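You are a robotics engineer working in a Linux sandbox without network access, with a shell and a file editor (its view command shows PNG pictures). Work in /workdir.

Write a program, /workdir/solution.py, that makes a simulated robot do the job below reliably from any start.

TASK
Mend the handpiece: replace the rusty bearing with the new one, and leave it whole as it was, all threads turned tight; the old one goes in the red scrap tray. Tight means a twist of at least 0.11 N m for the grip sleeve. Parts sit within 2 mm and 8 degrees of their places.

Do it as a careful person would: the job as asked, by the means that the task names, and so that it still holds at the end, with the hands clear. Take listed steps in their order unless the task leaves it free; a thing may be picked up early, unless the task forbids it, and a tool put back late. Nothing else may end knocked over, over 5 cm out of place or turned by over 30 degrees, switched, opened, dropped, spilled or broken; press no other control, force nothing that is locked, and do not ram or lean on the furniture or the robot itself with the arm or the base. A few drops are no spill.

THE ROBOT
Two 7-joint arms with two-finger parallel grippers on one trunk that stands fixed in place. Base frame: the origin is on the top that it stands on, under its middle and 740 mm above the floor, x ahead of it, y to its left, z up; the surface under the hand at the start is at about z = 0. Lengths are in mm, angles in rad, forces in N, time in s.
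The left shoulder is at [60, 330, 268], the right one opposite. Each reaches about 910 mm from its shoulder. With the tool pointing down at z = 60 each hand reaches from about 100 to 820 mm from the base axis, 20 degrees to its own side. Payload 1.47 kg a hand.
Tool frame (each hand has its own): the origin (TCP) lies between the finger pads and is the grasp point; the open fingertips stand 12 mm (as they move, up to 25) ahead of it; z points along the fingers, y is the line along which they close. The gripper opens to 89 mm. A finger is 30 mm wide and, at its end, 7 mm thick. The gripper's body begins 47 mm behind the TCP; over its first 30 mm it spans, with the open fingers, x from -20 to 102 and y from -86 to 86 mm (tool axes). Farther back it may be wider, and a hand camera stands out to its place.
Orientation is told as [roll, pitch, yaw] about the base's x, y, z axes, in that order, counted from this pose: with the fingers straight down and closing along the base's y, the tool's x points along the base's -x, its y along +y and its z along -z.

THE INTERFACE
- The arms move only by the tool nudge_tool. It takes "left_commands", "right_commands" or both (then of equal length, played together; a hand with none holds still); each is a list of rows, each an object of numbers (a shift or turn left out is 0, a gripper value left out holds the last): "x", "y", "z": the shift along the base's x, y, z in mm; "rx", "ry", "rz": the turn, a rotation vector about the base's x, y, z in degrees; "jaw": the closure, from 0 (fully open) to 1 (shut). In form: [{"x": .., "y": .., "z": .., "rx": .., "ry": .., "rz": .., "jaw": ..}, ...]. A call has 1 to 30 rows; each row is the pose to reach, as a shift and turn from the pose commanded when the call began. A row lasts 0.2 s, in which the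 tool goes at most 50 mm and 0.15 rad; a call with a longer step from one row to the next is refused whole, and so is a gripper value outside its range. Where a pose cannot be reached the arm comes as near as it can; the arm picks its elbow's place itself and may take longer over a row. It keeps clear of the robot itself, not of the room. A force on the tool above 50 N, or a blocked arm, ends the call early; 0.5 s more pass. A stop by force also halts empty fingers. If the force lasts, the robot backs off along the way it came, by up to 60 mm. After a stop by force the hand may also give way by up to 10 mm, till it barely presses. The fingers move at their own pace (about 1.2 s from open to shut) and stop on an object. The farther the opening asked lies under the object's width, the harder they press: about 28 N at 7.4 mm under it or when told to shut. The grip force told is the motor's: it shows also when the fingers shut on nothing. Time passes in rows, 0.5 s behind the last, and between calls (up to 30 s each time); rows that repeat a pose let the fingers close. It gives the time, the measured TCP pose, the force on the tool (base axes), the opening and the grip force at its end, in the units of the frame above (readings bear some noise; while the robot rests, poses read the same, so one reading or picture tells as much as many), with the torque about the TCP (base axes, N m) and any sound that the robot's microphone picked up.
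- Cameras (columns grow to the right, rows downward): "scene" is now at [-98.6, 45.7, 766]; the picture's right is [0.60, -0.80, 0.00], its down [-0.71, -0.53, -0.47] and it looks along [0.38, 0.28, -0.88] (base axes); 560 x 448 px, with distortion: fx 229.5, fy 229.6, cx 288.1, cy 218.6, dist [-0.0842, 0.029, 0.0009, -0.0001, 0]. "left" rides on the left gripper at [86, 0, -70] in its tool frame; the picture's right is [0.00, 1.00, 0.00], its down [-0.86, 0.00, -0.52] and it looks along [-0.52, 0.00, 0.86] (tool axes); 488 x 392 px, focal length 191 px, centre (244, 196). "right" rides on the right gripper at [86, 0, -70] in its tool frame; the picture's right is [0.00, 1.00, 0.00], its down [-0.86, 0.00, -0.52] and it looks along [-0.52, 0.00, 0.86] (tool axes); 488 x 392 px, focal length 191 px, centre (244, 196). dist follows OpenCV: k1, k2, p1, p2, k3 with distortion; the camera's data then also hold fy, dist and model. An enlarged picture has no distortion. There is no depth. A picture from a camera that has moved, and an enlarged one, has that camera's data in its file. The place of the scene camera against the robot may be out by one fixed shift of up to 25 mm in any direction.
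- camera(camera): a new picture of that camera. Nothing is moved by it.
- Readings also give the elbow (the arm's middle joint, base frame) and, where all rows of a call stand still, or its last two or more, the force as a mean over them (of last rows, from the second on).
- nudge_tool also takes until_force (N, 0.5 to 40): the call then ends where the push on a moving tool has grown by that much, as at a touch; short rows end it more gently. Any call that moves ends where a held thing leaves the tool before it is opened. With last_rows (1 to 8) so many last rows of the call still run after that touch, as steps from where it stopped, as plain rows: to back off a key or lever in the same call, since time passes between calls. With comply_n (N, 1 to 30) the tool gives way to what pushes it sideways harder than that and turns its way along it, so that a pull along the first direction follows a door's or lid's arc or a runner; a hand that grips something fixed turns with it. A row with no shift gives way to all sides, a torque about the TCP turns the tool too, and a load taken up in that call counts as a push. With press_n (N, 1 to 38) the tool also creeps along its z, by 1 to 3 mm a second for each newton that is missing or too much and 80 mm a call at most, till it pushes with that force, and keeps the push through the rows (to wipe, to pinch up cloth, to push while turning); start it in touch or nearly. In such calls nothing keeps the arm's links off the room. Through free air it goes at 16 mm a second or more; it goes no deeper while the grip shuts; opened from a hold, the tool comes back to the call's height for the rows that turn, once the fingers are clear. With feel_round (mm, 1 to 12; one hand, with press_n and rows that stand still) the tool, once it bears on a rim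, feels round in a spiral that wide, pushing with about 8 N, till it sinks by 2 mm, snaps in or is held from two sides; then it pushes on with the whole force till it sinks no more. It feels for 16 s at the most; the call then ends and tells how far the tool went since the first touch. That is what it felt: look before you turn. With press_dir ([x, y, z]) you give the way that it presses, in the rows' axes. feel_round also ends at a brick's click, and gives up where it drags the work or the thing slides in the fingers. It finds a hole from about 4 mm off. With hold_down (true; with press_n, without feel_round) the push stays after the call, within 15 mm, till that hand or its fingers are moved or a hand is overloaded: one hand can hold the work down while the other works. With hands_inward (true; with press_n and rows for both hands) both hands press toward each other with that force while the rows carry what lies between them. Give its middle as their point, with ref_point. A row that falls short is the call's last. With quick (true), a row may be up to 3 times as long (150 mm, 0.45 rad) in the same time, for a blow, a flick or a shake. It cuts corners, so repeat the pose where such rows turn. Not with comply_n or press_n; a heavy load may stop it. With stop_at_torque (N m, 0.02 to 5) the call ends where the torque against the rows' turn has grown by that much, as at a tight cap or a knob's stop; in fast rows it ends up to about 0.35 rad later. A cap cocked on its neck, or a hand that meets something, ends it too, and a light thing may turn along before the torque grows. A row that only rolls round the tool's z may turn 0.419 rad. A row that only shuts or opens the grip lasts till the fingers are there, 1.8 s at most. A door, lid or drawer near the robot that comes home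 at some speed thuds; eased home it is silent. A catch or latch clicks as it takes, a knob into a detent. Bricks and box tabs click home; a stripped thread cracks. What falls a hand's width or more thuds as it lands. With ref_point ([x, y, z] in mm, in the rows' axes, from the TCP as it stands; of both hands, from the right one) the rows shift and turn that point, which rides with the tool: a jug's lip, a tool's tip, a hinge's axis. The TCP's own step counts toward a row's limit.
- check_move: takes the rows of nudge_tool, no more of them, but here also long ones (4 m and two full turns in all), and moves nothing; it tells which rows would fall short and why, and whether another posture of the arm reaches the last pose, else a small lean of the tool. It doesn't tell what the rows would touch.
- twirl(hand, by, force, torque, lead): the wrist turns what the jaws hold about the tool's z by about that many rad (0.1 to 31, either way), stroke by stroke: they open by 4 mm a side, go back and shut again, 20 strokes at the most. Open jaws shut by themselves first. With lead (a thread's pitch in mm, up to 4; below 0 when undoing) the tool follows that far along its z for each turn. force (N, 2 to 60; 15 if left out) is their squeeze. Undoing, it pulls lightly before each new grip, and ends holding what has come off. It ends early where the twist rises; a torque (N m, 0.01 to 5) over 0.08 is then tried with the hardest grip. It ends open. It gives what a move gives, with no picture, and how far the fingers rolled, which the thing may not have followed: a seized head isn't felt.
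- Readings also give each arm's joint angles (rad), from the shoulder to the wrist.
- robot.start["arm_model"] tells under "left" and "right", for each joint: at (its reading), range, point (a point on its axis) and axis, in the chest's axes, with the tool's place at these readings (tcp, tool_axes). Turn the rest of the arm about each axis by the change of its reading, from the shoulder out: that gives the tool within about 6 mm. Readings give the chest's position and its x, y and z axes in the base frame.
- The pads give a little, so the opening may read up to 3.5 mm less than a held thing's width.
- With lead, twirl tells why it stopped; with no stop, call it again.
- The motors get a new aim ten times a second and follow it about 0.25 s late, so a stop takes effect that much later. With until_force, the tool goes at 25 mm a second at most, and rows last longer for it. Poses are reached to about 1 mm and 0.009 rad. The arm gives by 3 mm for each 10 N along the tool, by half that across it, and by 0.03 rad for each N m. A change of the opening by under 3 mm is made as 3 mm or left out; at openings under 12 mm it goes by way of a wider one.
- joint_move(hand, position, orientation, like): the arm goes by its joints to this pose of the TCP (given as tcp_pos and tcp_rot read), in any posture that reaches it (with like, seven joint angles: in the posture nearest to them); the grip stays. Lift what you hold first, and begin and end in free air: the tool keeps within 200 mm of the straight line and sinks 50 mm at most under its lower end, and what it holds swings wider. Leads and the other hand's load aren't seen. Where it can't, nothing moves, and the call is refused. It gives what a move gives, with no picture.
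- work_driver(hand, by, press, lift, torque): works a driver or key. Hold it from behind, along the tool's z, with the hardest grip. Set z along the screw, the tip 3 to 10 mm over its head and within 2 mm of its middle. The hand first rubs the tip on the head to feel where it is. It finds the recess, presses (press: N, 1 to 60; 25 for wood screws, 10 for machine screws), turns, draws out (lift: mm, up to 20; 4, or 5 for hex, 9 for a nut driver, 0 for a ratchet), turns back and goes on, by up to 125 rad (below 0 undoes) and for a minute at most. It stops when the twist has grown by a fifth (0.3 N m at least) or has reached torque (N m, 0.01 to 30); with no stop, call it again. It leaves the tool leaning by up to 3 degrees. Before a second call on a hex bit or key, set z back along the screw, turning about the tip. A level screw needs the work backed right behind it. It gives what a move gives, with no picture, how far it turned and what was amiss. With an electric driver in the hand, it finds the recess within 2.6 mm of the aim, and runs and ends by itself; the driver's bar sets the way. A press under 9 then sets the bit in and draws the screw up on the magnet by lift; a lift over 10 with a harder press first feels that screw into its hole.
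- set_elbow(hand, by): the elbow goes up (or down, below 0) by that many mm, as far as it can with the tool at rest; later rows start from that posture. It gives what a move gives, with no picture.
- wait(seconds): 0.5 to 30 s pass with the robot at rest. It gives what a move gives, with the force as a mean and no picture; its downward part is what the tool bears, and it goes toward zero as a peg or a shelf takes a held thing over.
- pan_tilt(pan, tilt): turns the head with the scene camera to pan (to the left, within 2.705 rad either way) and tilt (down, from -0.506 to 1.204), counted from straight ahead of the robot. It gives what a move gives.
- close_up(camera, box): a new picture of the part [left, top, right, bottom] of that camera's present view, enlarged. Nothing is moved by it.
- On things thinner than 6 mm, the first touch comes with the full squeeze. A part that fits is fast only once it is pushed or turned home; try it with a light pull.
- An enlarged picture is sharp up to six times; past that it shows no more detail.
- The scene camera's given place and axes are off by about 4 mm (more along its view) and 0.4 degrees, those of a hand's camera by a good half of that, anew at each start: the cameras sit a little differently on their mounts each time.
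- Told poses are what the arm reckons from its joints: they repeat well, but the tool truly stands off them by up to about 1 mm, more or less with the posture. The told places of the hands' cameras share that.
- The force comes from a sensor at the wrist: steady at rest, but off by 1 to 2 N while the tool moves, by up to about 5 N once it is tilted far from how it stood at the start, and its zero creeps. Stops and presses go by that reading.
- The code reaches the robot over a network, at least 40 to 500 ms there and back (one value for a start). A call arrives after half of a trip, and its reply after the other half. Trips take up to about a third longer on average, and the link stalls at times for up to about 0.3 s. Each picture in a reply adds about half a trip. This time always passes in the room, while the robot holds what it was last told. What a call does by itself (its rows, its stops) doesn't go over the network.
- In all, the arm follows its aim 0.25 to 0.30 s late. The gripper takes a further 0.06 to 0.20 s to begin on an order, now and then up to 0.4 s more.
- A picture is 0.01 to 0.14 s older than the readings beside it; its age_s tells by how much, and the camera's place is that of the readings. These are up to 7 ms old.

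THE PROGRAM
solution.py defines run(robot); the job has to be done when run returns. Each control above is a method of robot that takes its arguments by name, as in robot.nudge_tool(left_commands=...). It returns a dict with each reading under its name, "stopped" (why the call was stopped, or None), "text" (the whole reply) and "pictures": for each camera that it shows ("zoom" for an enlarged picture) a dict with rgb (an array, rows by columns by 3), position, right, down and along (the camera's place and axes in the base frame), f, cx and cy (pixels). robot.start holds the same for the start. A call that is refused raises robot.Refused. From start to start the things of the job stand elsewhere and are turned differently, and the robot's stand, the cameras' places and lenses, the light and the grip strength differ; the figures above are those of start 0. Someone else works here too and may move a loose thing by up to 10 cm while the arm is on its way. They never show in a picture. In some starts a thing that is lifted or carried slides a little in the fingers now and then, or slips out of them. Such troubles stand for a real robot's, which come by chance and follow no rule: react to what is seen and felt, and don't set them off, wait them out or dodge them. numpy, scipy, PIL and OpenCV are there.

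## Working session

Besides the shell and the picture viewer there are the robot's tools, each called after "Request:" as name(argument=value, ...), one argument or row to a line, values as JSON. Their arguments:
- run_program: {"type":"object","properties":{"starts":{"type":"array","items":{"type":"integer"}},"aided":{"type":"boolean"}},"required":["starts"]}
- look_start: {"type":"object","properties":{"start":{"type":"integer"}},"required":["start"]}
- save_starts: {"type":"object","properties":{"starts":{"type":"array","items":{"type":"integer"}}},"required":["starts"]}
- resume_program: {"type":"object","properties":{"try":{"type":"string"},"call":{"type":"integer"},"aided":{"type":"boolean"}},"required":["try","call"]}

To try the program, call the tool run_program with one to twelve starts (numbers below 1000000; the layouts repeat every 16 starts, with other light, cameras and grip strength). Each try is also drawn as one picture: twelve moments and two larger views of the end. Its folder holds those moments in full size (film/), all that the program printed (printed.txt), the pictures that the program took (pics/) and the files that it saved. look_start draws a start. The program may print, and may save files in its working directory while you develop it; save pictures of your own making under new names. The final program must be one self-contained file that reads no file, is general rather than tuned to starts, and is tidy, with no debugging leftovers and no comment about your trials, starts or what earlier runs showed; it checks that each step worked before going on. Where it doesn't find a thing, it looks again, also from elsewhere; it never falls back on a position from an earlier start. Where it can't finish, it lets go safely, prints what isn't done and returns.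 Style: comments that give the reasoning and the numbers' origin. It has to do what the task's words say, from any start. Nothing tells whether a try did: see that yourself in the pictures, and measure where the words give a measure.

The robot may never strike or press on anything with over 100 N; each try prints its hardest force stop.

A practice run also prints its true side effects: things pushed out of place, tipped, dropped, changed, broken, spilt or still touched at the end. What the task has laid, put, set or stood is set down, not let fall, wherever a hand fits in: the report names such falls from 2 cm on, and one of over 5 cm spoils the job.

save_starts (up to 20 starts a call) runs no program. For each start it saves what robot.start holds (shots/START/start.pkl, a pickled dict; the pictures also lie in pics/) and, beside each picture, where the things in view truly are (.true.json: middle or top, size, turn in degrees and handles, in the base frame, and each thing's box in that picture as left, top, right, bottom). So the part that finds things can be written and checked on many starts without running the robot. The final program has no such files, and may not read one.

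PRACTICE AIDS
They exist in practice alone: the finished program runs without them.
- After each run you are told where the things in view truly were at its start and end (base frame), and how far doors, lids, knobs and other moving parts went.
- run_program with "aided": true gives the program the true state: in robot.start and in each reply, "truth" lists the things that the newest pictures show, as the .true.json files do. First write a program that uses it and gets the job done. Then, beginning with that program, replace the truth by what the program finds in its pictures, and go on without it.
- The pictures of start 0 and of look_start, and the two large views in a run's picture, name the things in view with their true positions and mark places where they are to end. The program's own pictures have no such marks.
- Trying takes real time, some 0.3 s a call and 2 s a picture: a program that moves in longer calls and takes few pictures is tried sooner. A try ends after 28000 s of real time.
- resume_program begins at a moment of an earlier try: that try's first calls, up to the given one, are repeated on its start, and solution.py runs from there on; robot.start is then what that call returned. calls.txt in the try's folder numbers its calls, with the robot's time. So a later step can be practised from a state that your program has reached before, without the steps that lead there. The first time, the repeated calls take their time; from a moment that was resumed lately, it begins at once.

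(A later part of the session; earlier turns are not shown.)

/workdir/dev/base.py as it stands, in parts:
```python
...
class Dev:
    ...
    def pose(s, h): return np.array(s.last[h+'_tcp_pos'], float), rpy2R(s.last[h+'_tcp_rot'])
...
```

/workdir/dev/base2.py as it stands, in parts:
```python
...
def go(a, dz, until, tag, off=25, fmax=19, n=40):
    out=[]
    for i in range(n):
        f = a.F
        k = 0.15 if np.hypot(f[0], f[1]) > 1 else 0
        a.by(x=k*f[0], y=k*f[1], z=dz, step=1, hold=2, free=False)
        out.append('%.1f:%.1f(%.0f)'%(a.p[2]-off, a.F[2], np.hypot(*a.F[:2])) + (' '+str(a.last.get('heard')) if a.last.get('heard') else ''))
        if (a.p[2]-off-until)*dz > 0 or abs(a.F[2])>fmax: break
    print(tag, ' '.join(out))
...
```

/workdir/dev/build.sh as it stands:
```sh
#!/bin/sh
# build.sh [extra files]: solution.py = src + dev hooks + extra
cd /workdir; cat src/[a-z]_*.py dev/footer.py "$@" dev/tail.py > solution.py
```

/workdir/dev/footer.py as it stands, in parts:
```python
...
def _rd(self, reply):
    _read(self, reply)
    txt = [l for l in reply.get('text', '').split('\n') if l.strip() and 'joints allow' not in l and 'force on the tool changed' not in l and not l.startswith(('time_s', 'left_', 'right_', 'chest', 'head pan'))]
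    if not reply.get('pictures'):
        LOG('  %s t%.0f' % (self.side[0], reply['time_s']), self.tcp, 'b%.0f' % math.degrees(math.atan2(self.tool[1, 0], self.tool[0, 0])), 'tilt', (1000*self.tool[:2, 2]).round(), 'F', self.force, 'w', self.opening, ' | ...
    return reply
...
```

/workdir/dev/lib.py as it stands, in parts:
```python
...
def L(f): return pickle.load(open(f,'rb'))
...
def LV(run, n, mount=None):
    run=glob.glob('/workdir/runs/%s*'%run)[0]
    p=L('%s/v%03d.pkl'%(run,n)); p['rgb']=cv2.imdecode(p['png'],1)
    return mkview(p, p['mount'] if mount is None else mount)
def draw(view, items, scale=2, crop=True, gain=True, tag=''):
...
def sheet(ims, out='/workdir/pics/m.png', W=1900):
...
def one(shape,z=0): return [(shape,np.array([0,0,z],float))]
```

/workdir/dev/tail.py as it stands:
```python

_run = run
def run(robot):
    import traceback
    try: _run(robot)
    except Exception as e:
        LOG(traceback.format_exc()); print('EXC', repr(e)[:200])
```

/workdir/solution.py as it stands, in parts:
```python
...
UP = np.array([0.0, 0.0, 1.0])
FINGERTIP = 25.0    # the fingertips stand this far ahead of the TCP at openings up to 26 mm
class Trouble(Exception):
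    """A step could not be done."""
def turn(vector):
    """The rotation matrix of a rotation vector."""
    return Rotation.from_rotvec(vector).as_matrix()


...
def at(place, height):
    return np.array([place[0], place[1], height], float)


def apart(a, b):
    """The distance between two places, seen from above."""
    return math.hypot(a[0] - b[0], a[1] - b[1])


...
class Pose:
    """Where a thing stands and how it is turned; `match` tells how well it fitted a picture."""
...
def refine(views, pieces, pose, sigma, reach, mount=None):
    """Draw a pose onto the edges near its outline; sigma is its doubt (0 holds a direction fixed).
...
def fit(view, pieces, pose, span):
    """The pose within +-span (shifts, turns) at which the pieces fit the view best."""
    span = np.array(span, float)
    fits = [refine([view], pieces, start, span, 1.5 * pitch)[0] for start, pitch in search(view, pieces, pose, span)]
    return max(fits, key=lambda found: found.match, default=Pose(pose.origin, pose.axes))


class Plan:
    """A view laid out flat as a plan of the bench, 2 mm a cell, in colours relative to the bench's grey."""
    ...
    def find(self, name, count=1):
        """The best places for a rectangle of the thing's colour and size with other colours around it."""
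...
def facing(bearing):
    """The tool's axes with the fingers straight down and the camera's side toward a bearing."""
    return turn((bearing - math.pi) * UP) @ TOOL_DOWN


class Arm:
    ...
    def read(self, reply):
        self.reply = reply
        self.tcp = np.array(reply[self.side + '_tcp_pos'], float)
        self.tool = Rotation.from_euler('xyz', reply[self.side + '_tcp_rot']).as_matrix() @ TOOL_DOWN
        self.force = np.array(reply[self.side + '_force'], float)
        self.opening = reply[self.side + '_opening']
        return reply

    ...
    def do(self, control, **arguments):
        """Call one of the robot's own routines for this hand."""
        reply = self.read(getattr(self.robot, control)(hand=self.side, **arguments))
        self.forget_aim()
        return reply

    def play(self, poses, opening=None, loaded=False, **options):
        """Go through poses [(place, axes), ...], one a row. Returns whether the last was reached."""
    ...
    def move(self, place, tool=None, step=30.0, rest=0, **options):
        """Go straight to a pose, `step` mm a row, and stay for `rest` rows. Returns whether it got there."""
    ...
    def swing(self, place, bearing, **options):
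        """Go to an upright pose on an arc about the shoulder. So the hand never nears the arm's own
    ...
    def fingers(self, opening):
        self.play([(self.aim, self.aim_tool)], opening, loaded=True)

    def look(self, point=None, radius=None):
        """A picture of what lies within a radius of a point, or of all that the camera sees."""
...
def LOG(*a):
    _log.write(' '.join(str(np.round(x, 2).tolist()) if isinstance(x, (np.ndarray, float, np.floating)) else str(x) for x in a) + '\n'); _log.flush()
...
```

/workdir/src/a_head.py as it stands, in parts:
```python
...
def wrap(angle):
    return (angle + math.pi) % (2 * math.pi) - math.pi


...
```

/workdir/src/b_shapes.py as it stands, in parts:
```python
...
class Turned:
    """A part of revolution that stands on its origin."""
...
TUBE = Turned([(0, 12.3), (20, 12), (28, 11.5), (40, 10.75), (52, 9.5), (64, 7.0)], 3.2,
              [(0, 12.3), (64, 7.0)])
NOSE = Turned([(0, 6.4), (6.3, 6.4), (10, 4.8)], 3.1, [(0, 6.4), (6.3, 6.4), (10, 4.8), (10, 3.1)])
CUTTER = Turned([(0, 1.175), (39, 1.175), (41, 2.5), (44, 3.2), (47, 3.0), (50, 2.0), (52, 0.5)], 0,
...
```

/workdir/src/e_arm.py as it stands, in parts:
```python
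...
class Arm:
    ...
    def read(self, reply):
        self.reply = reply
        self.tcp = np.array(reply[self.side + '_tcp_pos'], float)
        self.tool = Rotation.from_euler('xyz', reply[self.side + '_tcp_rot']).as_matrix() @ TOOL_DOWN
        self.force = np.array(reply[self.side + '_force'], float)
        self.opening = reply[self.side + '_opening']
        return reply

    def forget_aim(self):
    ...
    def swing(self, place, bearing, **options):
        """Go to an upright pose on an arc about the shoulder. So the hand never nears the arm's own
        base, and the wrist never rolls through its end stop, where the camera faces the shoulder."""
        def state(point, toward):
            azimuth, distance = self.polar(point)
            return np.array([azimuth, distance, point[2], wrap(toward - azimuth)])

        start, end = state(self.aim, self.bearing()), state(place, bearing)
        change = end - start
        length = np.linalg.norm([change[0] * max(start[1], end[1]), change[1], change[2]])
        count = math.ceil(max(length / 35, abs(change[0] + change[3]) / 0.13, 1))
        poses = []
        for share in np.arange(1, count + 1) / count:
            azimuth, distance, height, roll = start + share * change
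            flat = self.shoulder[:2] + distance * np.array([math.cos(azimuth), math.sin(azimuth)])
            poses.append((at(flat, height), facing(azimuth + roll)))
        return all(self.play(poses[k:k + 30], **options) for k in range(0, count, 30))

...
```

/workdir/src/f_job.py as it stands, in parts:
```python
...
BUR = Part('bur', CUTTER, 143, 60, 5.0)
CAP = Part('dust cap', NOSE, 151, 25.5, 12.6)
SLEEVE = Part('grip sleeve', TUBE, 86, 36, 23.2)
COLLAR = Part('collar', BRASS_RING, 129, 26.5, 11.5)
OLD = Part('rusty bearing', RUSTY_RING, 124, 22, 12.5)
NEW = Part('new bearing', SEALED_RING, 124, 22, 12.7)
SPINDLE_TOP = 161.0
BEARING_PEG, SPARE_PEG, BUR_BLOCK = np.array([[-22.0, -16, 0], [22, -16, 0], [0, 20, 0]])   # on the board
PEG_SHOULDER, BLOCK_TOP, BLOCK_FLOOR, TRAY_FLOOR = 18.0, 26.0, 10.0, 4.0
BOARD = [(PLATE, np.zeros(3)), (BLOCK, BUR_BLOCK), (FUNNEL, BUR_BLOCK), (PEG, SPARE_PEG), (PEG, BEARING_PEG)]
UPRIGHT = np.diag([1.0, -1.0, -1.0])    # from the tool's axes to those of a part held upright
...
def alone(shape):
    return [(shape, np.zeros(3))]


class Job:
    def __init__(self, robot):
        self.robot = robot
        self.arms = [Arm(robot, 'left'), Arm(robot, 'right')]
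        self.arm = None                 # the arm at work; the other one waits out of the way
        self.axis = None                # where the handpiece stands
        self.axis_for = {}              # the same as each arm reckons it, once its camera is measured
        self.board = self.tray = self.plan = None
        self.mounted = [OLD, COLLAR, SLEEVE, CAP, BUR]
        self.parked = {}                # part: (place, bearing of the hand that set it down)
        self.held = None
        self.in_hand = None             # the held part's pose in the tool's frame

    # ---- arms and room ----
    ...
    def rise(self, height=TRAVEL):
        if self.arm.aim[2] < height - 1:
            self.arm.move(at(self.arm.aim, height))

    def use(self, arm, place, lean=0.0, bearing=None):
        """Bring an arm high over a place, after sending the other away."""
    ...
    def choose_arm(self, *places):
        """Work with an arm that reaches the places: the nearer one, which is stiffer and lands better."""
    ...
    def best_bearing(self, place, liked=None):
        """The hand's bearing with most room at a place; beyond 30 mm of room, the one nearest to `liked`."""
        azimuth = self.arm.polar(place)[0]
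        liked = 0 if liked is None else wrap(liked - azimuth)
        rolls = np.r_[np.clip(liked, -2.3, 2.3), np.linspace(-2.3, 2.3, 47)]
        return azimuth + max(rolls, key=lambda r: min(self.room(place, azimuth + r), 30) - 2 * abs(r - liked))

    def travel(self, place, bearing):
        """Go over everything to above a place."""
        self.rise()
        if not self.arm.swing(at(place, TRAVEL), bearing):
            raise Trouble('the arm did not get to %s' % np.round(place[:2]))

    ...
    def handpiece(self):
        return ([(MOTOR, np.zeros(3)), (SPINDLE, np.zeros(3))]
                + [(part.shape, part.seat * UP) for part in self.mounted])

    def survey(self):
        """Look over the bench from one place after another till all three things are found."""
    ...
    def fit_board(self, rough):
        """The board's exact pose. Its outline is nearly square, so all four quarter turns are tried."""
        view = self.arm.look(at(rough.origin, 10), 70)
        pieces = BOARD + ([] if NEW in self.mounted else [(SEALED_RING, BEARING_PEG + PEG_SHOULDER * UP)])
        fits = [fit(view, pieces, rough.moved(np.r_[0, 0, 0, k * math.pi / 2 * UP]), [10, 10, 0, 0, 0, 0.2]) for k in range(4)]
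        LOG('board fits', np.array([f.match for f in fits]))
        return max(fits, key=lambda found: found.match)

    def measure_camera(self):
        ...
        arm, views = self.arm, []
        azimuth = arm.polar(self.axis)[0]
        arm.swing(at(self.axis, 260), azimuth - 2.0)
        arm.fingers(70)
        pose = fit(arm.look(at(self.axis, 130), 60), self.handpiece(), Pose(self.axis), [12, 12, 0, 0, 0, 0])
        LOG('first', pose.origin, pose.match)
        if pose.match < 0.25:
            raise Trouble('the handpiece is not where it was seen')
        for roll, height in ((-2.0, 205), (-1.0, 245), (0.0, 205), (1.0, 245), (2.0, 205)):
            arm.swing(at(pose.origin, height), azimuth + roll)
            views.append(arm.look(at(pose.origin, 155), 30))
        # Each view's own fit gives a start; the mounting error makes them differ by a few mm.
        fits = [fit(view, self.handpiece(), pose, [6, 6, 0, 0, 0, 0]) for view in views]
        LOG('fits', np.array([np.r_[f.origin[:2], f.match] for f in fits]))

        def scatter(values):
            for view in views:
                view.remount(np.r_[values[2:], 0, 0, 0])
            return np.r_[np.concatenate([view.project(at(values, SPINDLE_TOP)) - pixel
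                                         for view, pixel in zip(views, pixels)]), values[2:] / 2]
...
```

```bash
cd /workdir && grep -h "twirl" runs/0{14,15,21,22}_start0/solution.py | sort -u | cut -c1-200; grep -h -A3 "^feel" runs/0{17,18,19,20}_start0/printed.txt | cut -c1-300 | head; cat > src/g_steps.py <<'E'
    # ---- small moves ----

    def fine_look(self, point, radius):
        self.arm.move(self.arm.aim, rest=1)    # the arm takes a moment to come to rest
        return self.arm.look(point, radius)

    def touch(self, height, step=0.8, force=3.0):
        """Go down to a TCP height. Returns the height at which something was met, or None."""
        arm = self.arm
        arm.move(at(arm.aim, height), step=step, rest=1, until_force=force)
        return arm.tcp[2] if arm.reply['stopped'] else None

    def ease(self, height, limit, step=1.0):
        """Push or pull straight to a TCP height. Returns False where that would take more than `limit`.

        A load along the tool bends the arm sideways too, which would jam the part: so give way.
        """
        arm, trace = self.arm, []
        way = 1 if height > arm.tcp[2] else -1
        for _ in range(90):
            load = arm.force - self.unloaded
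            trace.append('%.1f:%.1f(%.0f)' % (arm.tcp[2], load[2], np.hypot(*load[:2])))
            if way * (arm.tcp[2] - height) > -0.3 or -way * load[2] > limit:
                LOG('ease', ' '.join(trace))
                return way * (arm.tcp[2] - height) > -0.3
            aside = 0.12 * load[:2] * (np.hypot(*load[:2]) > 1)
            arm.move(arm.aim + np.r_[aside, way * step], step=1.5, rest=2, loaded=True)
            self.heard += str(arm.reply.get('heard') or '')
        return False

    def grip(self, part):
        arm = self.arm
        self.unloaded = arm.force.copy()
        arm.fingers(0)
        if abs(arm.opening - part.width) > 2:
            arm.fingers(part.width + 14)
            raise Trouble('the fingers closed to %.1f mm on the %s' % (arm.opening, part.name))
        self.held, self.in_hand = part, Pose(part.lead * UP, UPRIGHT)

    def release(self):
        self.arm.fingers(self.held.width + 14)
        self.held = None

    def see_held(self):
        """Measure how the held part sits in the fingers."""
        arm, part = self.arm, self.held
        if abs(arm.opening - part.width) > 2.5:
            self.held = None
            raise Trouble('the %s is no longer in the fingers' % part.name)
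        middle = self.in_hand(part.shape.height / 2 * UP)
        view = self.fine_look(arm.tcp + arm.tool @ middle, 0.45 * part.shape.height + 10)
        pieces = [(part.shape, (part.lead - 15) * -UP)]
        guess = Pose(view.tcp + view.tool @ self.in_hand((part.lead - 15) * UP), view.tool @ self.in_hand.axes)
        found = fit(view, pieces, guess, [5, 1.5, 0, 0.03, 0.1, 0])
        found = refine([view], pieces, found, [2, 1, 0.4, 0.02, 0.05, 0], 3)[0]
        self.in_hand = Pose((found(pieces[0][1]) - view.tcp) @ view.tool, view.tool.T @ found.axes, found.match)
        LOG('held', part.name, self.in_hand.origin, 'tilt', np.degrees(self.in_hand.axes[:2, 2]), found.match)

    def carry_to(self, foot, bearing, **options):
        """Move so that the held part stands upright with its foot at a place."""
        lean = np.cross(self.in_hand.axes[:, 2], -UP)
        tool = facing(bearing) @ turn(lean * (np.linalg.norm(lean) > 0.02))
        return self.arm.move(foot - tool @ self.in_hand.origin, tool, **options)

    def foot_height(self):
        return (self.arm.tcp + self.arm.tool @ self.in_hand.origin)[2]

    def lower(self, foot_height, **options):
        """Lower the held part's foot to a height. Returns the foot's height at a touch, or None."""
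        met = self.touch(self.arm.tcp[2] + foot_height - self.foot_height(), **options)
        return None if met is None else self.foot_height()

    # ---- at the handpiece ----

    def see_axis(self):
        """Where the spindle's top is now seen to be; the arm's own error changes a little with its posture."""
        known = self.axis_for[self.arm]
        view = self.fine_look(known((SPINDLE_TOP - 6) * UP), 20)
        found = fit(view, self.handpiece(), known, [2, 2, 0, 0, 0, 0])
        LOG('axis', found(SPINDLE_TOP * UP) - known(SPINDLE_TOP * UP), found.match)
        return (found if found.match > 0.3 else known)(SPINDLE_TOP * UP)

    def over_handpiece(self):
        axis = self.axis_for[self.arm](SPINDLE_TOP * UP)
        self.travel(axis, self.work_bearing)
        return axis

    def take_off(self, part):
        arm = self.arm
        axis = self.over_handpiece()
        arm.fingers(part.width + 14)
        arm.move(at(axis, 222))
        axis = self.see_axis()
        height = part.seat + part.lead
        arm.move(at(axis, 222))
        if self.touch(height, step=5, force=6) is not None:
            raise Trouble('the fingers met something on the way to the %s' % part.name)
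        self.grip(part)
        if part is SLEEVE:
            self.unscrew()
        clear = SPINDLE_TOP + 3 + part.lead
        while arm.tcp[2] < clear - 1:
            if not self.ease(min(arm.tcp[2] + 6, clear), 26, 1.0 if part is not OLD else 1.5):
                raise Trouble('the %s does not come off' % part.name)
            if abs(arm.force[2] - self.unloaded[2]) < 2.5:
                arm.move(at(arm.aim, clear), step=3, rest=1, until_force=4)
        self.mounted.remove(part)
        arm.move(at(arm.aim, clear + 12))
        self.see_held()

    def unscrew(self):
        for _ in range(4):
            if 'come off' in self.arm.do('twirl', by=-25, force=30, lead=-1)['text']:
                return
        raise Trouble('the grip sleeve does not come off its thread')

    def put_on(self, part):
        arm = self.arm
        axis = self.over_handpiece()
        self.carry_to(at(axis, SPINDLE_TOP + 15), self.work_bearing)
        self.see_held()
        axis = self.see_axis()
        self.carry_to(at(axis, SPINDLE_TOP + 4), self.work_bearing, rest=1)
        self.unloaded = arm.force.copy()
        met = self.lower(SPINDLE_TOP - 4, step=0.5)
        LOG('entry', part.name, met)
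        lead = arm.tcp[2] - self.foot_height()
        if met is not None and not self.ease(SPINDLE_TOP - 2.5 + lead, 10, 0.6):
            LOG('RIM')
            arm.play([(arm.aim, arm.aim_tool)] * 4, press_n=10, feel_round=2)
            if self.foot_height() > SPINDLE_TOP - 2:
                raise Trouble('the %s does not go on' % part.name)
        goal = part.seat + {SLEEVE: 3, CAP: 1}.get(part, 0)
        while part is not NEW and self.foot_height() > goal + 1.2:
            if self.lower(goal + 4, step=2.5, force=4) is None:
                self.lower(goal - 1.5, step=0.6)
            if self.foot_height() > goal + 1.2 and not self.ease(arm.tcp[2] - 3, 10, 0.8):
                break
        LOG('down', part.name, self.foot_height())
        if part is NEW:
            self.ease(part.seat + lead, 12)
        if part is SLEEVE:
            self.screw()
        self.release()
        self.mounted.append(part)
        if part is NEW:
            self.press_home(part, axis, 7.5)
        if part is CAP:
            self.press_home(part, axis, 0)
        arm.move(at(arm.aim, 222))
        view = self.fine_look(at(axis, part.seat + part.shape.height / 2), 30)
        self.rise()

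    def press_home(self, part, axis, opening):
        arm = self.arm
        arm.move(at(axis, SPINDLE_TOP + 8 + FINGERTIP), facing(self.work_bearing))
        arm.fingers(opening)
        arm.move(at(axis, SPINDLE_TOP + 8 + FINGERTIP), rest=1)
        self.unloaded, self.heard = arm.force.copy(), ''
        home = part.seat + part.shape.height + FINGERTIP
        LOG('press from', self.touch(home - 2, step=1.5))
        self.ease(home - 3, 36, 1.5)
        LOG('pressed', arm.tcp[2] - home, self.heard)
        arm.move(at(axis, arm.aim[2] + 14), step=3, loaded=True)
        arm.fingers(26)

    def screw(self):
        arm = self.arm
        for _ in range(4):
            if 'torque asked' in arm.do('twirl', by=25, force=20, lead=1, torque=0.17)['text']:
                return
        raise Trouble('the grip sleeve does not get tight')

    # ---- on the bench ----

    def free_spot(self, part):
        """A bare place near the handpiece with room for the hand all round."""
        plan, places = self.plan, self.plan.places
        gap = lambda other: np.linalg.norm(places - other[:2], axis=-1)
        bare = cv2.distanceTransform(plan.bare().astype(np.uint8), cv2.DIST_L2, 5) * plan.CELL
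        wants = [(bare, 40), (gap(self.axis), 115), (gap(self.board.origin), 105), (gap(self.tray.origin), 95),
                 (gap(self.arm.shoulder), 215), (-gap(self.arm.shoulder), -640), (gap(np.zeros(2)), 190)]
        wants += [(gap(spot), 90 if SLEEVE in (part, other) else 55) for other, (spot, _) in self.parked.items()]
        cost = gap(self.axis) + sum(8 * np.maximum(least - value, 0) for value, least in wants) + 1000 * (bare < 22)
        LOG('spot cost', float(cost.min()))
        return at(places[np.unravel_index(cost.argmin(), cost.shape)], 0)

    def set_down(self, foot, bearing):
        part = self.held
        self.carry_to(foot + 10 * UP, bearing, rest=1)
        met = self.lower(foot[2] - 3)
        LOG('set down', part.name, met)
        if met is None or met > foot[2] + 3:
            raise Trouble('the %s did not meet its ground' % part.name)
        self.release()

    def park(self):
        part, spot = self.held, self.free_spot(self.held)
        bearing = self.best_bearing(at(spot, part.lead), self.arm.bearing())
        self.travel(spot, bearing)
        self.carry_to(at(spot, 30), bearing)
        self.see_held()
        self.set_down(spot, bearing)
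        self.parked[part] = (spot, bearing)

    def pick(self, part, place, bearing, pieces):
        arm = self.arm
        self.travel(place, bearing)
        arm.fingers(part.width + 14)
        above = place[2] + part.shape.height + FINGERTIP + 16
        arm.move(at(place, above))
        view = self.fine_look(place + part.shape.height / 2 * UP, 0.4 * part.shape.height + 16)
        found = fit(view, pieces, Pose(place), [7, 7, 0, 0, 0, 0])
        LOG('pick', part.name, found.origin - place, found.match)
        if found.match < 0.3:
            raise Trouble('the %s is not where it was' % part.name)
        arm.move(at(found.origin, above))
        if self.touch(place[2] + max(part.lead, FINGERTIP + 1 - place[2]), step=3, force=5) is not None:
            raise Trouble('the fingers met something on the way to the %s' % part.name)
        self.grip(part)
        self.in_hand.origin[2] = arm.tcp[2] - place[2]
        self.parked.pop(part, None)
        arm.move(arm.aim + 22 * UP, step=3, until_force=8)
        self.see_held()

    def fetch(self, part):
        self.pick(part, *self.parked[part], alone(part.shape))

    def over_board(self, offset, height):
        for _ in range(3):
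            place = self.board(offset)
            bearing = self.best_bearing(at(place, height), self.work_bearing)
            self.travel(place, bearing)
            found = Plan(self.arm.look(at(place, 8), 170), place, 160).find('board')[0]
            LOG('board again', found.origin, found.match)
            if found.match > 0.4:
                self.board = self.fit_board(found)
                if apart(self.board(offset), place) < 6:
                    return self.board(offset), bearing
        raise Trouble('the parts board was not found')

    def park_bur(self):
        place, bearing = self.over_board(BUR_BLOCK, 70)
        self.carry_to(at(place, BLOCK_TOP + 15), bearing)
        self.see_held()
        found = fit(self.arm.look(at(place, BLOCK_TOP), 28), BOARD, self.board, [4, 4, 0, 0, 0, 0.04])
        LOG('block', found(BUR_BLOCK) - place, found.match)
        place = found(BUR_BLOCK)
        self.carry_to(at(place, BLOCK_TOP + 3), bearing)
        met = self.lower(BLOCK_FLOOR - 3, step=1.0)
        LOG('bur in block', met)
        if met is None or met > BLOCK_FLOOR + 5:
            raise Trouble('the bur did not go into its block')
        self.release()
        self.parked[BUR] = (at(place, BLOCK_FLOOR), bearing)

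    def fetch_bur(self):
        place, bearing = self.over_board(BUR_BLOCK, 70)
        arm = self.arm
        arm.fingers(24)
        arm.move(at(place, 110))
        self.fine_look(at(place, 40), 30)
        self.touch(BLOCK_FLOOR + BUR.lead, step=3, force=5)
        self.grip(BUR)
        del self.parked[BUR]
        arm.move(arm.aim + 30 * UP, step=3, until_force=8)
        self.see_held()

    def fetch_new(self):
        place, bearing = self.over_board(BEARING_PEG, 40)
        self.pick(NEW, at(place, PEG_SHOULDER), bearing, alone(NEW.shape))

    def scrap(self):
        for _ in range(3):
            place = self.tray.origin
            bearing = self.best_bearing(at(place, 29), self.arm.bearing())
            self.travel(place, bearing)
            found = Plan(self.arm.look(at(place, 8), 170), place, 160, 12).find('tray')[0]
            LOG('tray again', found.origin, found.match)
            if found.match > 0.4:
                self.tray = found
                if apart(found.origin, place) < 8:
                    break
        self.carry_to(at(place, 40), bearing)
        self.see_held()
        self.set_down(at(place, TRAY_FLOOR + 2), bearing)

    def work(self):
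        self.survey()
        hub = at(self.axis, 120)

        def ready(*places):
            self.choose_arm(hub, *places)
            self.work_bearing = self.best_bearing(hub)
            LOG('==== step', self.arm.side)

        ready(at(self.board(BUR_BLOCK), 70)); self.take_off(BUR); self.park_bur()
        for part in (CAP, SLEEVE, COLLAR):
            ready(); self.take_off(part); self.park()
        ready(at(self.tray.origin, 29)); self.take_off(OLD); self.scrap()
        ready(at(self.board(BEARING_PEG), 40)); self.fetch_new(); self.put_on(NEW)
        for part in (COLLAR, SLEEVE, CAP):
            ready(); self.fetch(part); self.put_on(part)
        ready(at(self.board(BUR_BLOCK), 70)); self.fetch_bur(); self.put_on(BUR)
        self.use(self.arm, self.axis)


E
cat > src/z_run.py <<'E'
def run(robot):
    Job(robot).work()
E
./py - <<'E'
s=open('/workdir/src/f_job.py').read()
s=s.replace("        self.held = None\n","        self.held = None\n        self.heard = ''\n")
s=s.replace("            arm.swing(at(pose.origin, height), azimuth + roll)\n            views.append(arm.look(at(pose.origin, 155), 30))","            arm.swing(at(pose.origin, height), azimuth + roll)\n            views.append(self.fine_look(at(pose.origin, 160), 30))")
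open('/workdir/src/f_job.py','w').write(s)
E
dev/build.sh
```

```text
        a.call('twirl', hand='right', by=-20, force=20, lead=-1.5); a.show('twirl')
    a.call('twirl', hand='right', by=30, force=20, lead=1.0, torque=0.2); a.show('twirl'); a.tr('sleeve')
feel t 399.5 p [265.3, 172.5, 179.0] r [0.004, 0.003, -1.694] F [0.0, -3.8, 7.8] T [-0.09, -0.06, -0.02] op 12.4 g 28.2 
     | the right tool went since the first touch: [0.0, 0.2, -2.6]
     * new bearing [265.0, 172.0, 160.0] [13.0, 12.0, 5.0] -96.0 2 [158.0, 163.0]
press t 403.2 p [265.3, 172.3, 178.9] r [0.002, 0.016, -1.705] F [-0.2, -1.1, 10.2] T [-0.01, -0.03, 0.01] op 12.4 g 28.0 
```

Request:
run_program(
  starts=[3],
  aided=true,
)

```text
start 3: the program ran to its end; ended at 241 s after 108 calls; force stops 0; side effects: hp grip is still touched; picture: runs/027_start3/film.png
truly, at the start (base frame, mm): new bearing middle [284.0, 269.0, 21.0], turned -53.0 degrees; grip sleeve middle [265.0, 172.0, 118.0], turned -90.0 degrees; dust cap middle [265.0, 172.0, 156.0], turned -90.0 degrees; scrap top [196.0, 107.0, 4.0], turned 47.0 degrees
truly, at the end (base frame, mm): new bearing middle [284.0, 269.0, 21.0], turned -53.0 degrees; brass collar middle [265.0, 172.0, 133.0], turned -90.0 degrees; grip sleeve middle [277.0, 82.0, 233.0], turned -53.0 degrees; rusty bearing middle [265.0, 172.0, 127.0], turned -90.0 degrees; scrap top [196.0, 107.0, 4.0], turned 47.0 degrees; red scrap tray middle [196.0, 107.0, 10.0], turned 47.0 degrees; yellow lower cast middle [249.0, -57.0, 17.0], turned -90.0 degrees; parts board middle [310.0, 261.0, 13.0], turned -53.0 degrees; upper articulator frame middle [403.0, -100.0, 10.0], turned -90.0 degrees; black mounting plate middle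 [250.0, -152.0, 7.0], turned -90.0 degrees; handpiece leaflet middle [584.0, 172.0, 133.0], turned -90.0 degrees; lower articulator frame middle [300.0, -270.0, 14.0], turned -90.0 degrees
EXC Trouble('the arm did not get to [274.  52.]')
```

```bash
cd /workdir; grep -v '^  [lr] t.*w [0-9.]* $' runs/027_start3/log.txt | grep -v '^view' | cut -c1-420
```

```text
holder [556.0, 8.0, 0.0] 0.54 [573.33, 19.82, 0.0] 0.17
holder [264.0, 168.0, 0.0] 0.35 [264.2, 169.97, 0.0] 0.6
board [310.0, 258.0, 0.0] 0.77
tray [196.0, 106.0, 0.0] 0.84
board fits [0.15, 0.19, 0.72, 0.23]
first [262.37, 168.75, 0.0] 0.71
fits [[262.62, 168.98, 0.71], [266.37, 168.41, 0.6], [268.56, 171.51, 0.53], [267.51, 174.95, 0.5], [263.86, 175.05, 0.44]]
mount [264.86, 172.02, -3.93, 1.78, 0.95] [264.79, 172.34, 0.03] [0.64, -1.3] 0.62 [-4.14, 1.45, 0.59] [-2.1, 1.28, -0.37]
==== step left
axis [0.05, -0.04, -0.0] 0.63
ease 203.4:0.1(0) 204.5:-0.3(0) 205.5:-0.3(0) 206.5:0.0(0) 207.2:-0.3(0) 208.4:-0.1(0) 209.1:-0.3(0) 210.1:-0.3(0)
held bur [-0.29, -0.15, 59.99] tilt [1.24, 0.37] 0.76
board again [309.26, 261.37, 0.0] 0.84
board fits [0.14, 0.16, 0.7, 0.2]
held bur [-0.3, -0.02, 59.98] tilt [1.26, 0.06] 0.63
block [-0.89, 1.13, 0.0] 0.38
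bur in block 10.32
==== step left
axis [-0.08, 0.05, 0.0] 0.68
  l t100 [265.3, 171.7, 183.5] b-38 tilt [0.0, 0.0] F [-3.4, 2.7, -2.2] w 13.1 heard: pop
ease 176.6:0.0(0) 176.6:-2.7(2) 176.6:-5.5(3) 176.6:-7.9(3) 176.7:-10.9(3) 183.5:-2.1(4)
held dust cap [-0.54, 0.07, 25.55] tilt [2.52, 0.14] 0.68
spot cost 115.09
held dust cap [-0.62, 0.07, 25.57] tilt [2.74, 0.11] 0.57
set down dust cap 0.33
==== step left
axis [-0.04, 0.29, 0.0] 0.7
  l t205 [265.1, 172.4, 124.9] b162 tilt [-8.0, -2.0] F [0.2, 0.6, -0.3] w 35.9 fingers rolled: -16.074 | strokes: 7
  l t223 [264.1, 172.8, 130.4] b162 tilt [-3.0, -2.0] F [0.0, 0.3, -0.6] w 23.9 fingers rolled: -3.142 | strokes: 2 | stopped: it has come off its thread and is still held
ease 130.4:-0.6(0) 131.2:-0.4(0) 132.4:-0.3(0) 133.1:-0.3(0) 134.2:-0.4(0) 135.0:-0.4(0) 135.9:-0.7(0) 136.8:-0.4(0)
held grip sleeve [-0.78, 0.11, 36.0] tilt [3.55, -0.04] 0.77
spot cost 121.53
  l t241 [276.9, 82.2, 237.4] b177 tilt [-3.0, -4.0] F [0.1, 0.5, -0.2] w 23.9 left hand out of reach, approached as far as the arm can: row 4 (row 4: the arm would meet the robot's body; short by 31.0 mm and 0.087 rad)
Traceback (most recent call last):
  File "solution.py", line 1031, in run
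    try: _run(robot)
         ~~~~^^^^^^^
  File "solution.py", line 1002, in run
    Job(robot).work()
    ~~~~~~~~~~~~~~~^^
  File "solution.py", line 992, in work
    ready(); self.take_off(part); self.park()
                                  ~~~~~~~~~^^
  File "solution.py", line 893, in park
    self.travel(spot, bearing)
    ~~~~~~~~~~~^^^^^^^^^^^^^^^
  File "solution.py", line 613, in travel
    raise Trouble('the arm did not get to %s' % np.round(place[:2]))
<run_path>.Trouble: the arm did not get to [274.  52.]
```

```bash
cd /workdir && cat >> dev/footer.py <<'E'
_fit = fit; _refine = refine; _depth = [0]; _fits = []
def _keep(views, pieces, pose):
    names = {id(v): k for k, v in globals().items() if isinstance(v, (Turned, Slab))}
    _fits.append(([getattr(v, 'id', 0) for v in views], [(names.get(id(s)), o) for s, o in pieces], pose.origin.copy(), pose.axes.copy(), pose.match))
    _pk.dump(_fits, open('fits.pkl', 'wb'))
def fit(view, pieces, pose, span):
    _depth[0] += 1
    try: r = _fit(view, pieces, pose, span)
    finally: _depth[0] -= 1
    _keep([view], pieces, r); return r
def refine(views, pieces, *a, **k):
    r = _refine(views, pieces, *a, **k)
    if not _depth[0]: _keep(views, pieces, r[0])
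    return r
E
cat > dev/ov.py <<'E'
"""ov.py run scale view...: overlays of the last (or best) fit made on each view"""
from lib import *
import sys
run=sys.argv[1]; sc=float(sys.argv[2]); d=glob.glob('/workdir/runs/%s*'%run)[0]; F=L(d+'/fits.pkl'); ims=[]
for a in sys.argv[3:]:
    n=int(a.rstrip('f')); v=LV(run,n); fs=[f for f in F if f[0]==[n]]
    items=[]
    if fs:
        f=fs[-1] if len(fs)<3 else max(fs,key=lambda f:f[4])
        items=[([(globals()[s],o) for s,o in f[1] if s],Pose(f[2],f[3]))]
    ims.append(draw(v,items,sc,crop=not a.endswith('f'),tag='%s %d %.2f'%(run,n,f[4] if fs else 0)))
sheet(ims)
E
grep -n -B1 '^held' runs/027_start3/log.txt | grep view; tail -32 runs/027_start3/log.txt | head -12 | cut -c1-150; ls runs/027_start3/film
```

```text
58-view 12
68-view 15
96-view 18
103-view 19
133-view 21
  l t226 [264.4, 172.6, 132.4] b162 tilt [-3.0, -2.0] F [0.1, 0.4, -0.3] w 23.9 
  l t227 [264.4, 172.8, 133.1] b162 tilt [-3.0, -2.0] F [0.1, 0.4, -0.3] w 23.9 
  l t228 [264.4, 172.8, 134.2] b162 tilt [-3.0, -2.0] F [0.1, 0.4, -0.4] w 23.9 
  l t229 [264.4, 172.7, 135.0] b162 tilt [-3.0, -2.0] F [-0.1, 0.3, -0.4] w 23.9 
  l t230 [264.5, 172.6, 135.9] b162 tilt [-3.0, -2.0] F [0.1, 0.3, -0.7] w 23.9 
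  l t232 [264.1, 172.7, 136.8] b162 tilt [-3.0, -2.0] F [0.3, 0.1, -0.4] w 23.9 
ease 130.4:-0.6(0) 131.2:-0.4(0) 132.4:-0.3(0) 133.1:-0.3(0) 134.2:-0.4(0) 135.0:-0.4(0) 135.9:-0.7(0) 136.8:-0.4(0)
  l t237 [265.0, 172.4, 200.4] b162 tilt [-3.0, -2.0] F [0.1, 0.3, -0.6] w 23.9 
  l t238 [264.8, 172.4, 212.5] b162 tilt [-3.0, -2.0] F [0.0, 0.6, -0.5] w 23.9 
  l t238 [264.7, 172.3, 212.2] b162 tilt [-3.0, -2.0] F [0.1, 0.6, -0.4] w 23.9 
view 21
held grip sleeve [-0.78, 0.11, 36.0] tilt [3.55, -0.04] 0.77
00_0s.png
01_13s.png
02_26s.png
03_48s.png
04_60s.png
05_72s.png
06_85s.png
07_97s.png
08_109s.png
09_129s.png
10_223s.png
11_241s.png
```

View /workdir/runs/027_start3/film.png

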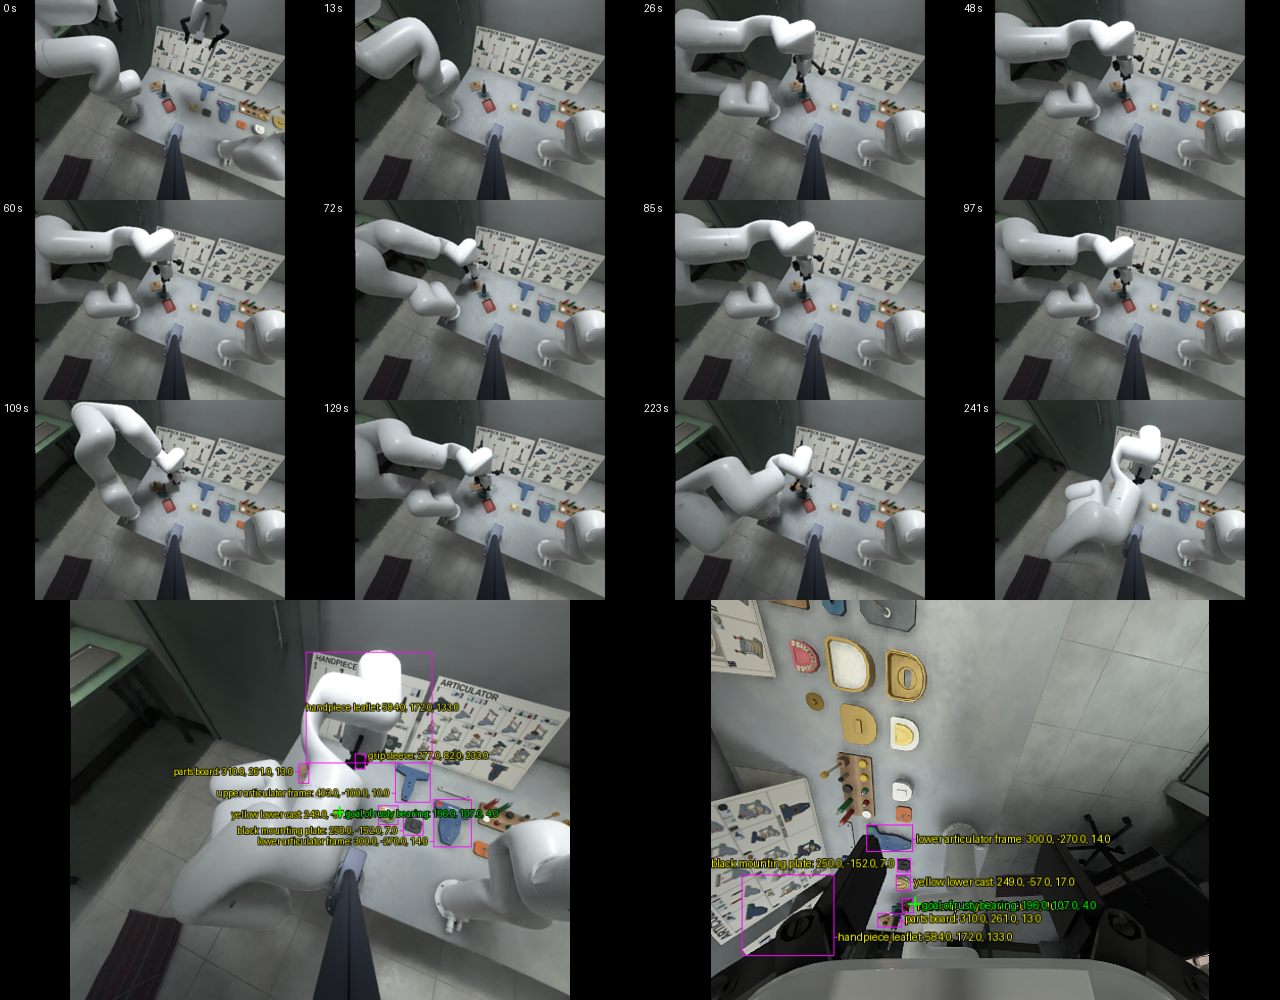

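```bash
cd /workdir && cat > /tmp/a.py <<'E'
from lib import *
ims=[]
for n,part in ((12,BUR),(15,BUR),(18,CAP),(21,SLEEVE)):
    v=LV('027',n)
    P=one(part.shape)
    g=Pose(v.tcp+v.tool[:,2]*part.lead, v.tool@UPRIGHT)
    r=fit(v,P,g,[3,1,0,0,0,0]); print(((r.origin-v.tcp)@v.tool).round(2),r.match)
    ims.append(draw(v,[(P,r)],3.2 if part is CAP else 2.5))
sheet(ims)
E
./py /tmp/a.py
```

```text
Traceback (most recent call last):
  File "/tmp/a.py", line 1, in <module>
    from lib import *
  File "/workdir/dev/lib.py", line 2, in <module>
    for _f in sorted(glob.glob('/workdir/src/[a-y]_*.py')): exec(compile(open(_f).read(), _f, 'exec'))
                                                                 ~~~~~~~^^^^^^^^^^^^^^^^^^^^^^^^^^^^^
  File "/workdir/src/g_steps.py", line 3
    def fine_look(self, point, radius):
IndentationError: unexpected indent
```

View /workdir/pics/m.png

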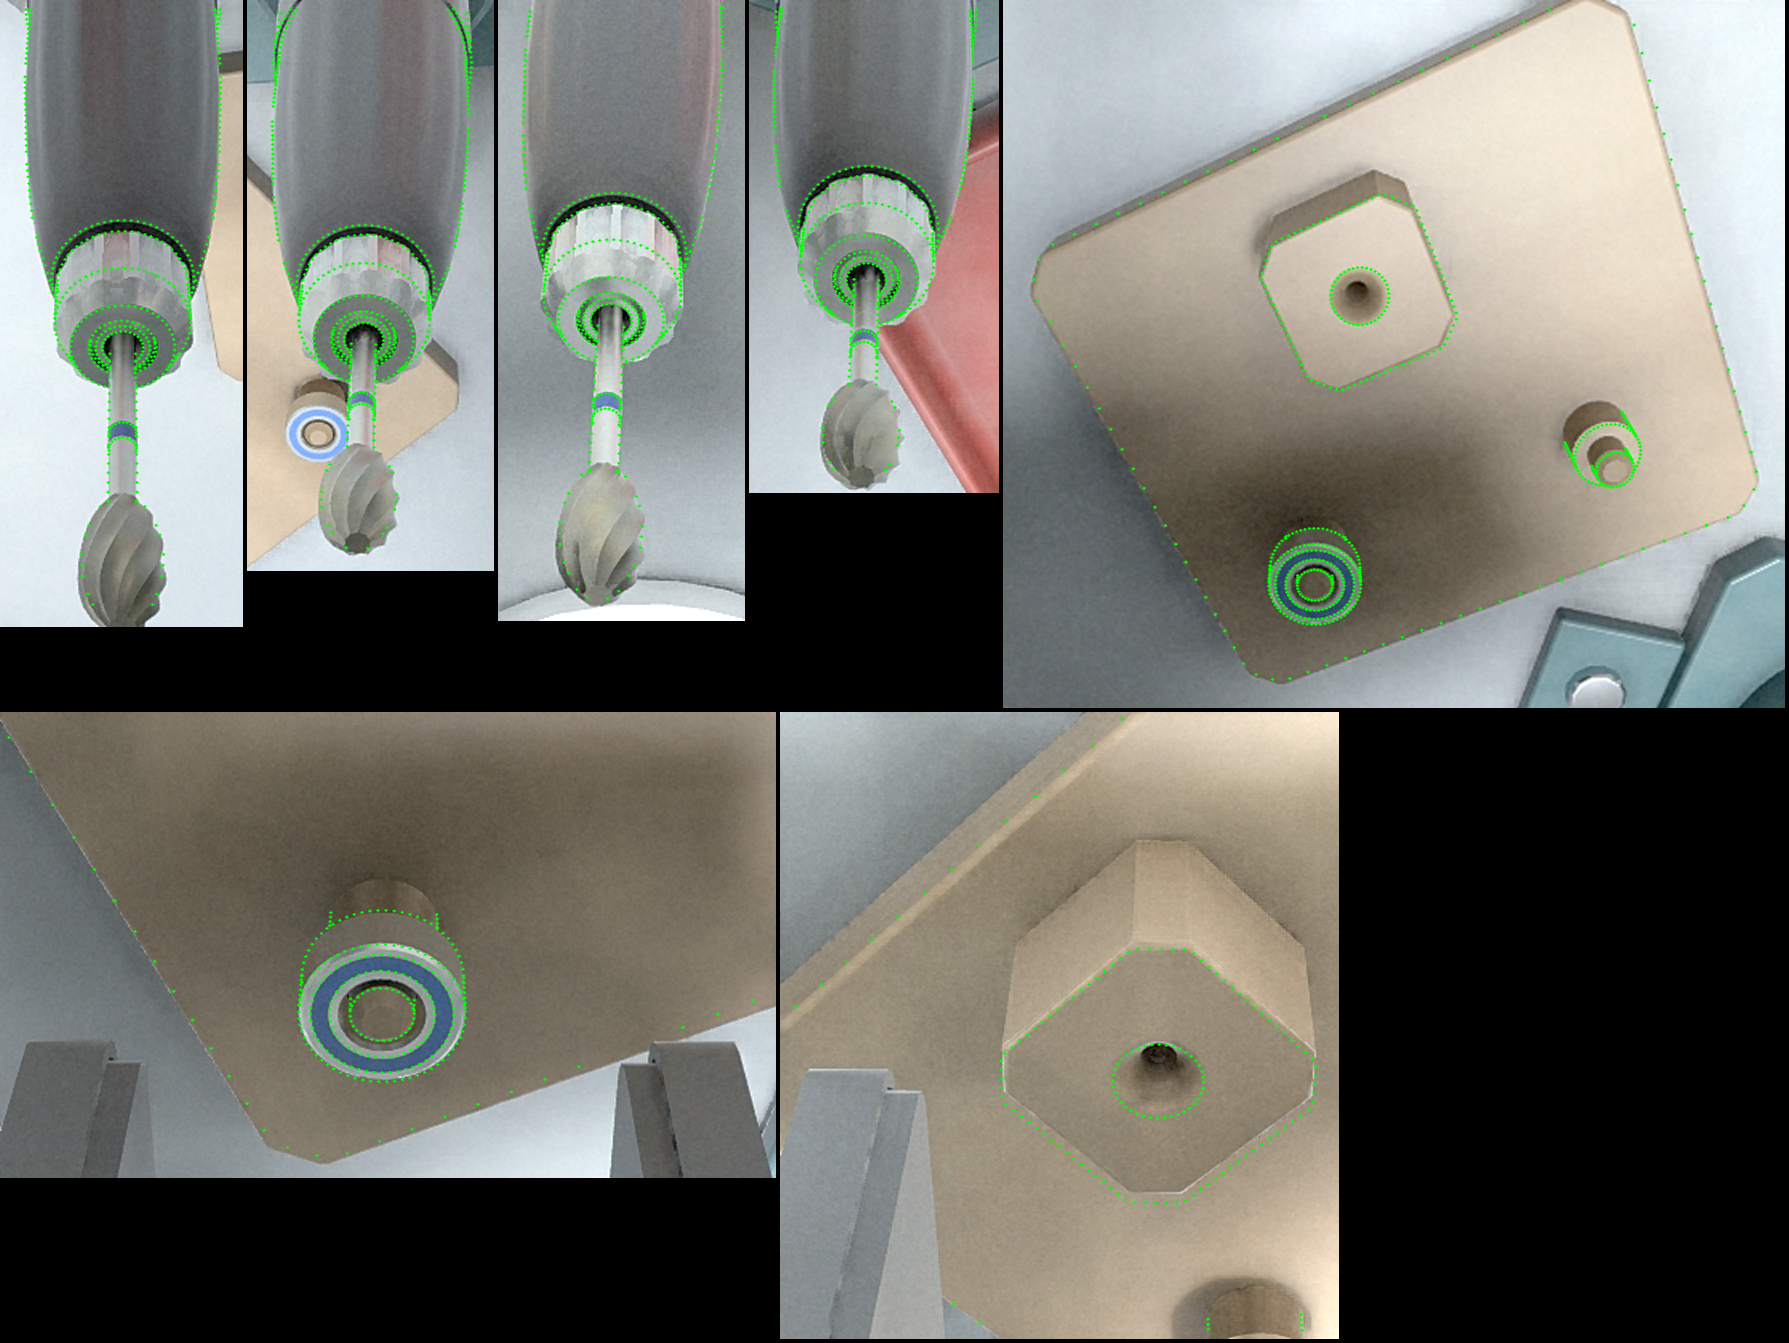

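```bash
cd /workdir && sed -i '2s/.*/exec("".join(open(_f).read() for _f in sorted(glob.glob("\/workdir\/src\/[a-y]_*.py"))))/' dev/lib.py && echo "def LOG(*a): pass" >> dev/lib.py && rm pics/m.png && sed -i 's/3.2 if part is CAP else 2.5/2.6 if part is CAP else 2/' /tmp/a.py && ./py /tmp/a.py
```

```text
[ 3.2e-01 -2.0e-02  6.0e+01] 0.7045688122363597
[3.8e-01 2.0e-02 6.0e+01] 0.6275058090853396
[-0.03  0.12 25.5 ] 0.6183489702765571
[-0.39  0.04 36.  ] 0.6068046070638737
```

View /workdir/pics/m.png

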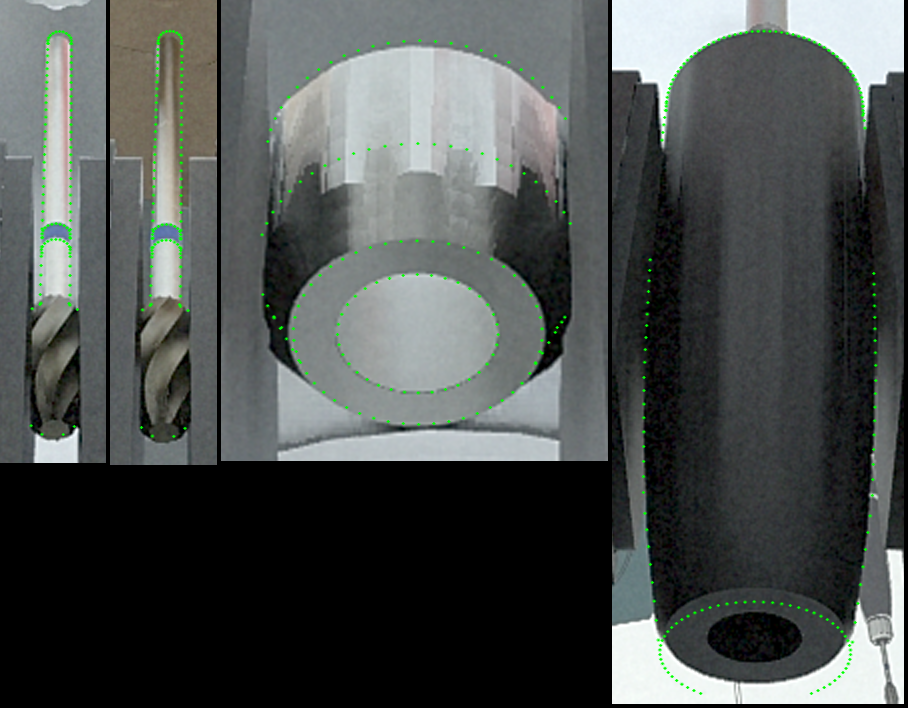

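```bash
cd /workdir && ./py - <<'E'
s=open('src/e_arm.py').read()
s=s.replace("        self.opening = reply[self.side + '_opening']\n","        self.opening = reply[self.side + '_opening']\n        self.joints = reply[self.side + '_joint angles']\n")
s=s.replace('''        start, end = state(self.aim, self.bearing()), state(place, bearing)
''','''        start, end = state(self.aim, self.bearing()), state(place, bearing)
        start[3] = self.sign * self.joints[6] + wrap(start[3] - self.sign * self.joints[6])
''')
open('src/e_arm.py','w').write(s)
s=open('src/b_shapes.py').read()
s=s.replace("NOSE = Turned([(0, 6.4), (6.3, 6.4), (10, 4.8)], 3.1, [(0, 6.4), (6.3, 6.4), (10, 4.8), (10, 3.1)])","NOSE = Turned([(0, 6.3), (7.3, 6.3), (10, 4.8)], 3.1, [(0, 6.3), (10, 4.8), (10, 3.1)])")
s=s.replace("[(0, 12.3), (64, 7.0)])","[(0, 12.3), (64, 7.0), (64, 3.4)])")
open('src/b_shapes.py','w').write(s)
s=open('src/f_job.py').read()
old=s[s.index("        for roll, height in ((-2.0, 205)"):s.index("        # Each view's own fit")]
s=s.replace(old,'''        for roll, height in ((-2.0, 205), (-1.2, 165), (-0.4, 240), (0.4, 205), (1.2, 165), (2.0, 240)):
            arm.swing(at(pose.origin, height), azimuth + roll)
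            views.append(self.fine_look(at(pose.origin, 160), 30 if height > 200 else 42))
''')
open('src/f_job.py','w').write(s)
s=open('src/g_steps.py').read()
s=s.replace("np.linalg.norm(lean) > 0.02)","np.linalg.norm(lean) > 0.07)")
s=s.replace('''        arm.move(at(arm.aim, clear + 12))
        self.see_held()
''','''        arm.move(at(arm.aim, clear + 12))
        if part is SLEEVE:
            arm.swing(arm.aim, self.work_bearing)
            arm.do('set_elbow', by=200)
        self.see_held()
''')
s=s.replace('''        arm.move(at(arm.aim, 222))
        view = self.fine_look(''','''        arm.move(at(arm.aim, 222))
        if part is SLEEVE:
            arm.swing(arm.aim, self.work_bearing)
            arm.do('set_elbow', by=200)
        view = self.fine_look(''')
open('src/g_steps.py','w').write(s)
s=open('dev/footer.py').read()
s=s.replace("'w', self.opening, ' | '","'q137', np.array(self.joints)[[0, 2, 6]].round(1), 'w', self.opening, ' | '")
open('dev/footer.py','w').write(s)
E
cat > dev/lg.sh <<'E'
#!/bin/sh
# lg.sh run [width]: the log without plain moves
grep -v '^  [lr] t.*w [0-9.]* $' /workdir/runs/$1*/log.txt | awk '/^view/{v=$2; next} {print (/^  /?"":"v" v " ") $0}' | cut -c1-${2:-300}
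E
chmod +x dev/lg.sh; dev/build.sh
```

```text
(no output)
```

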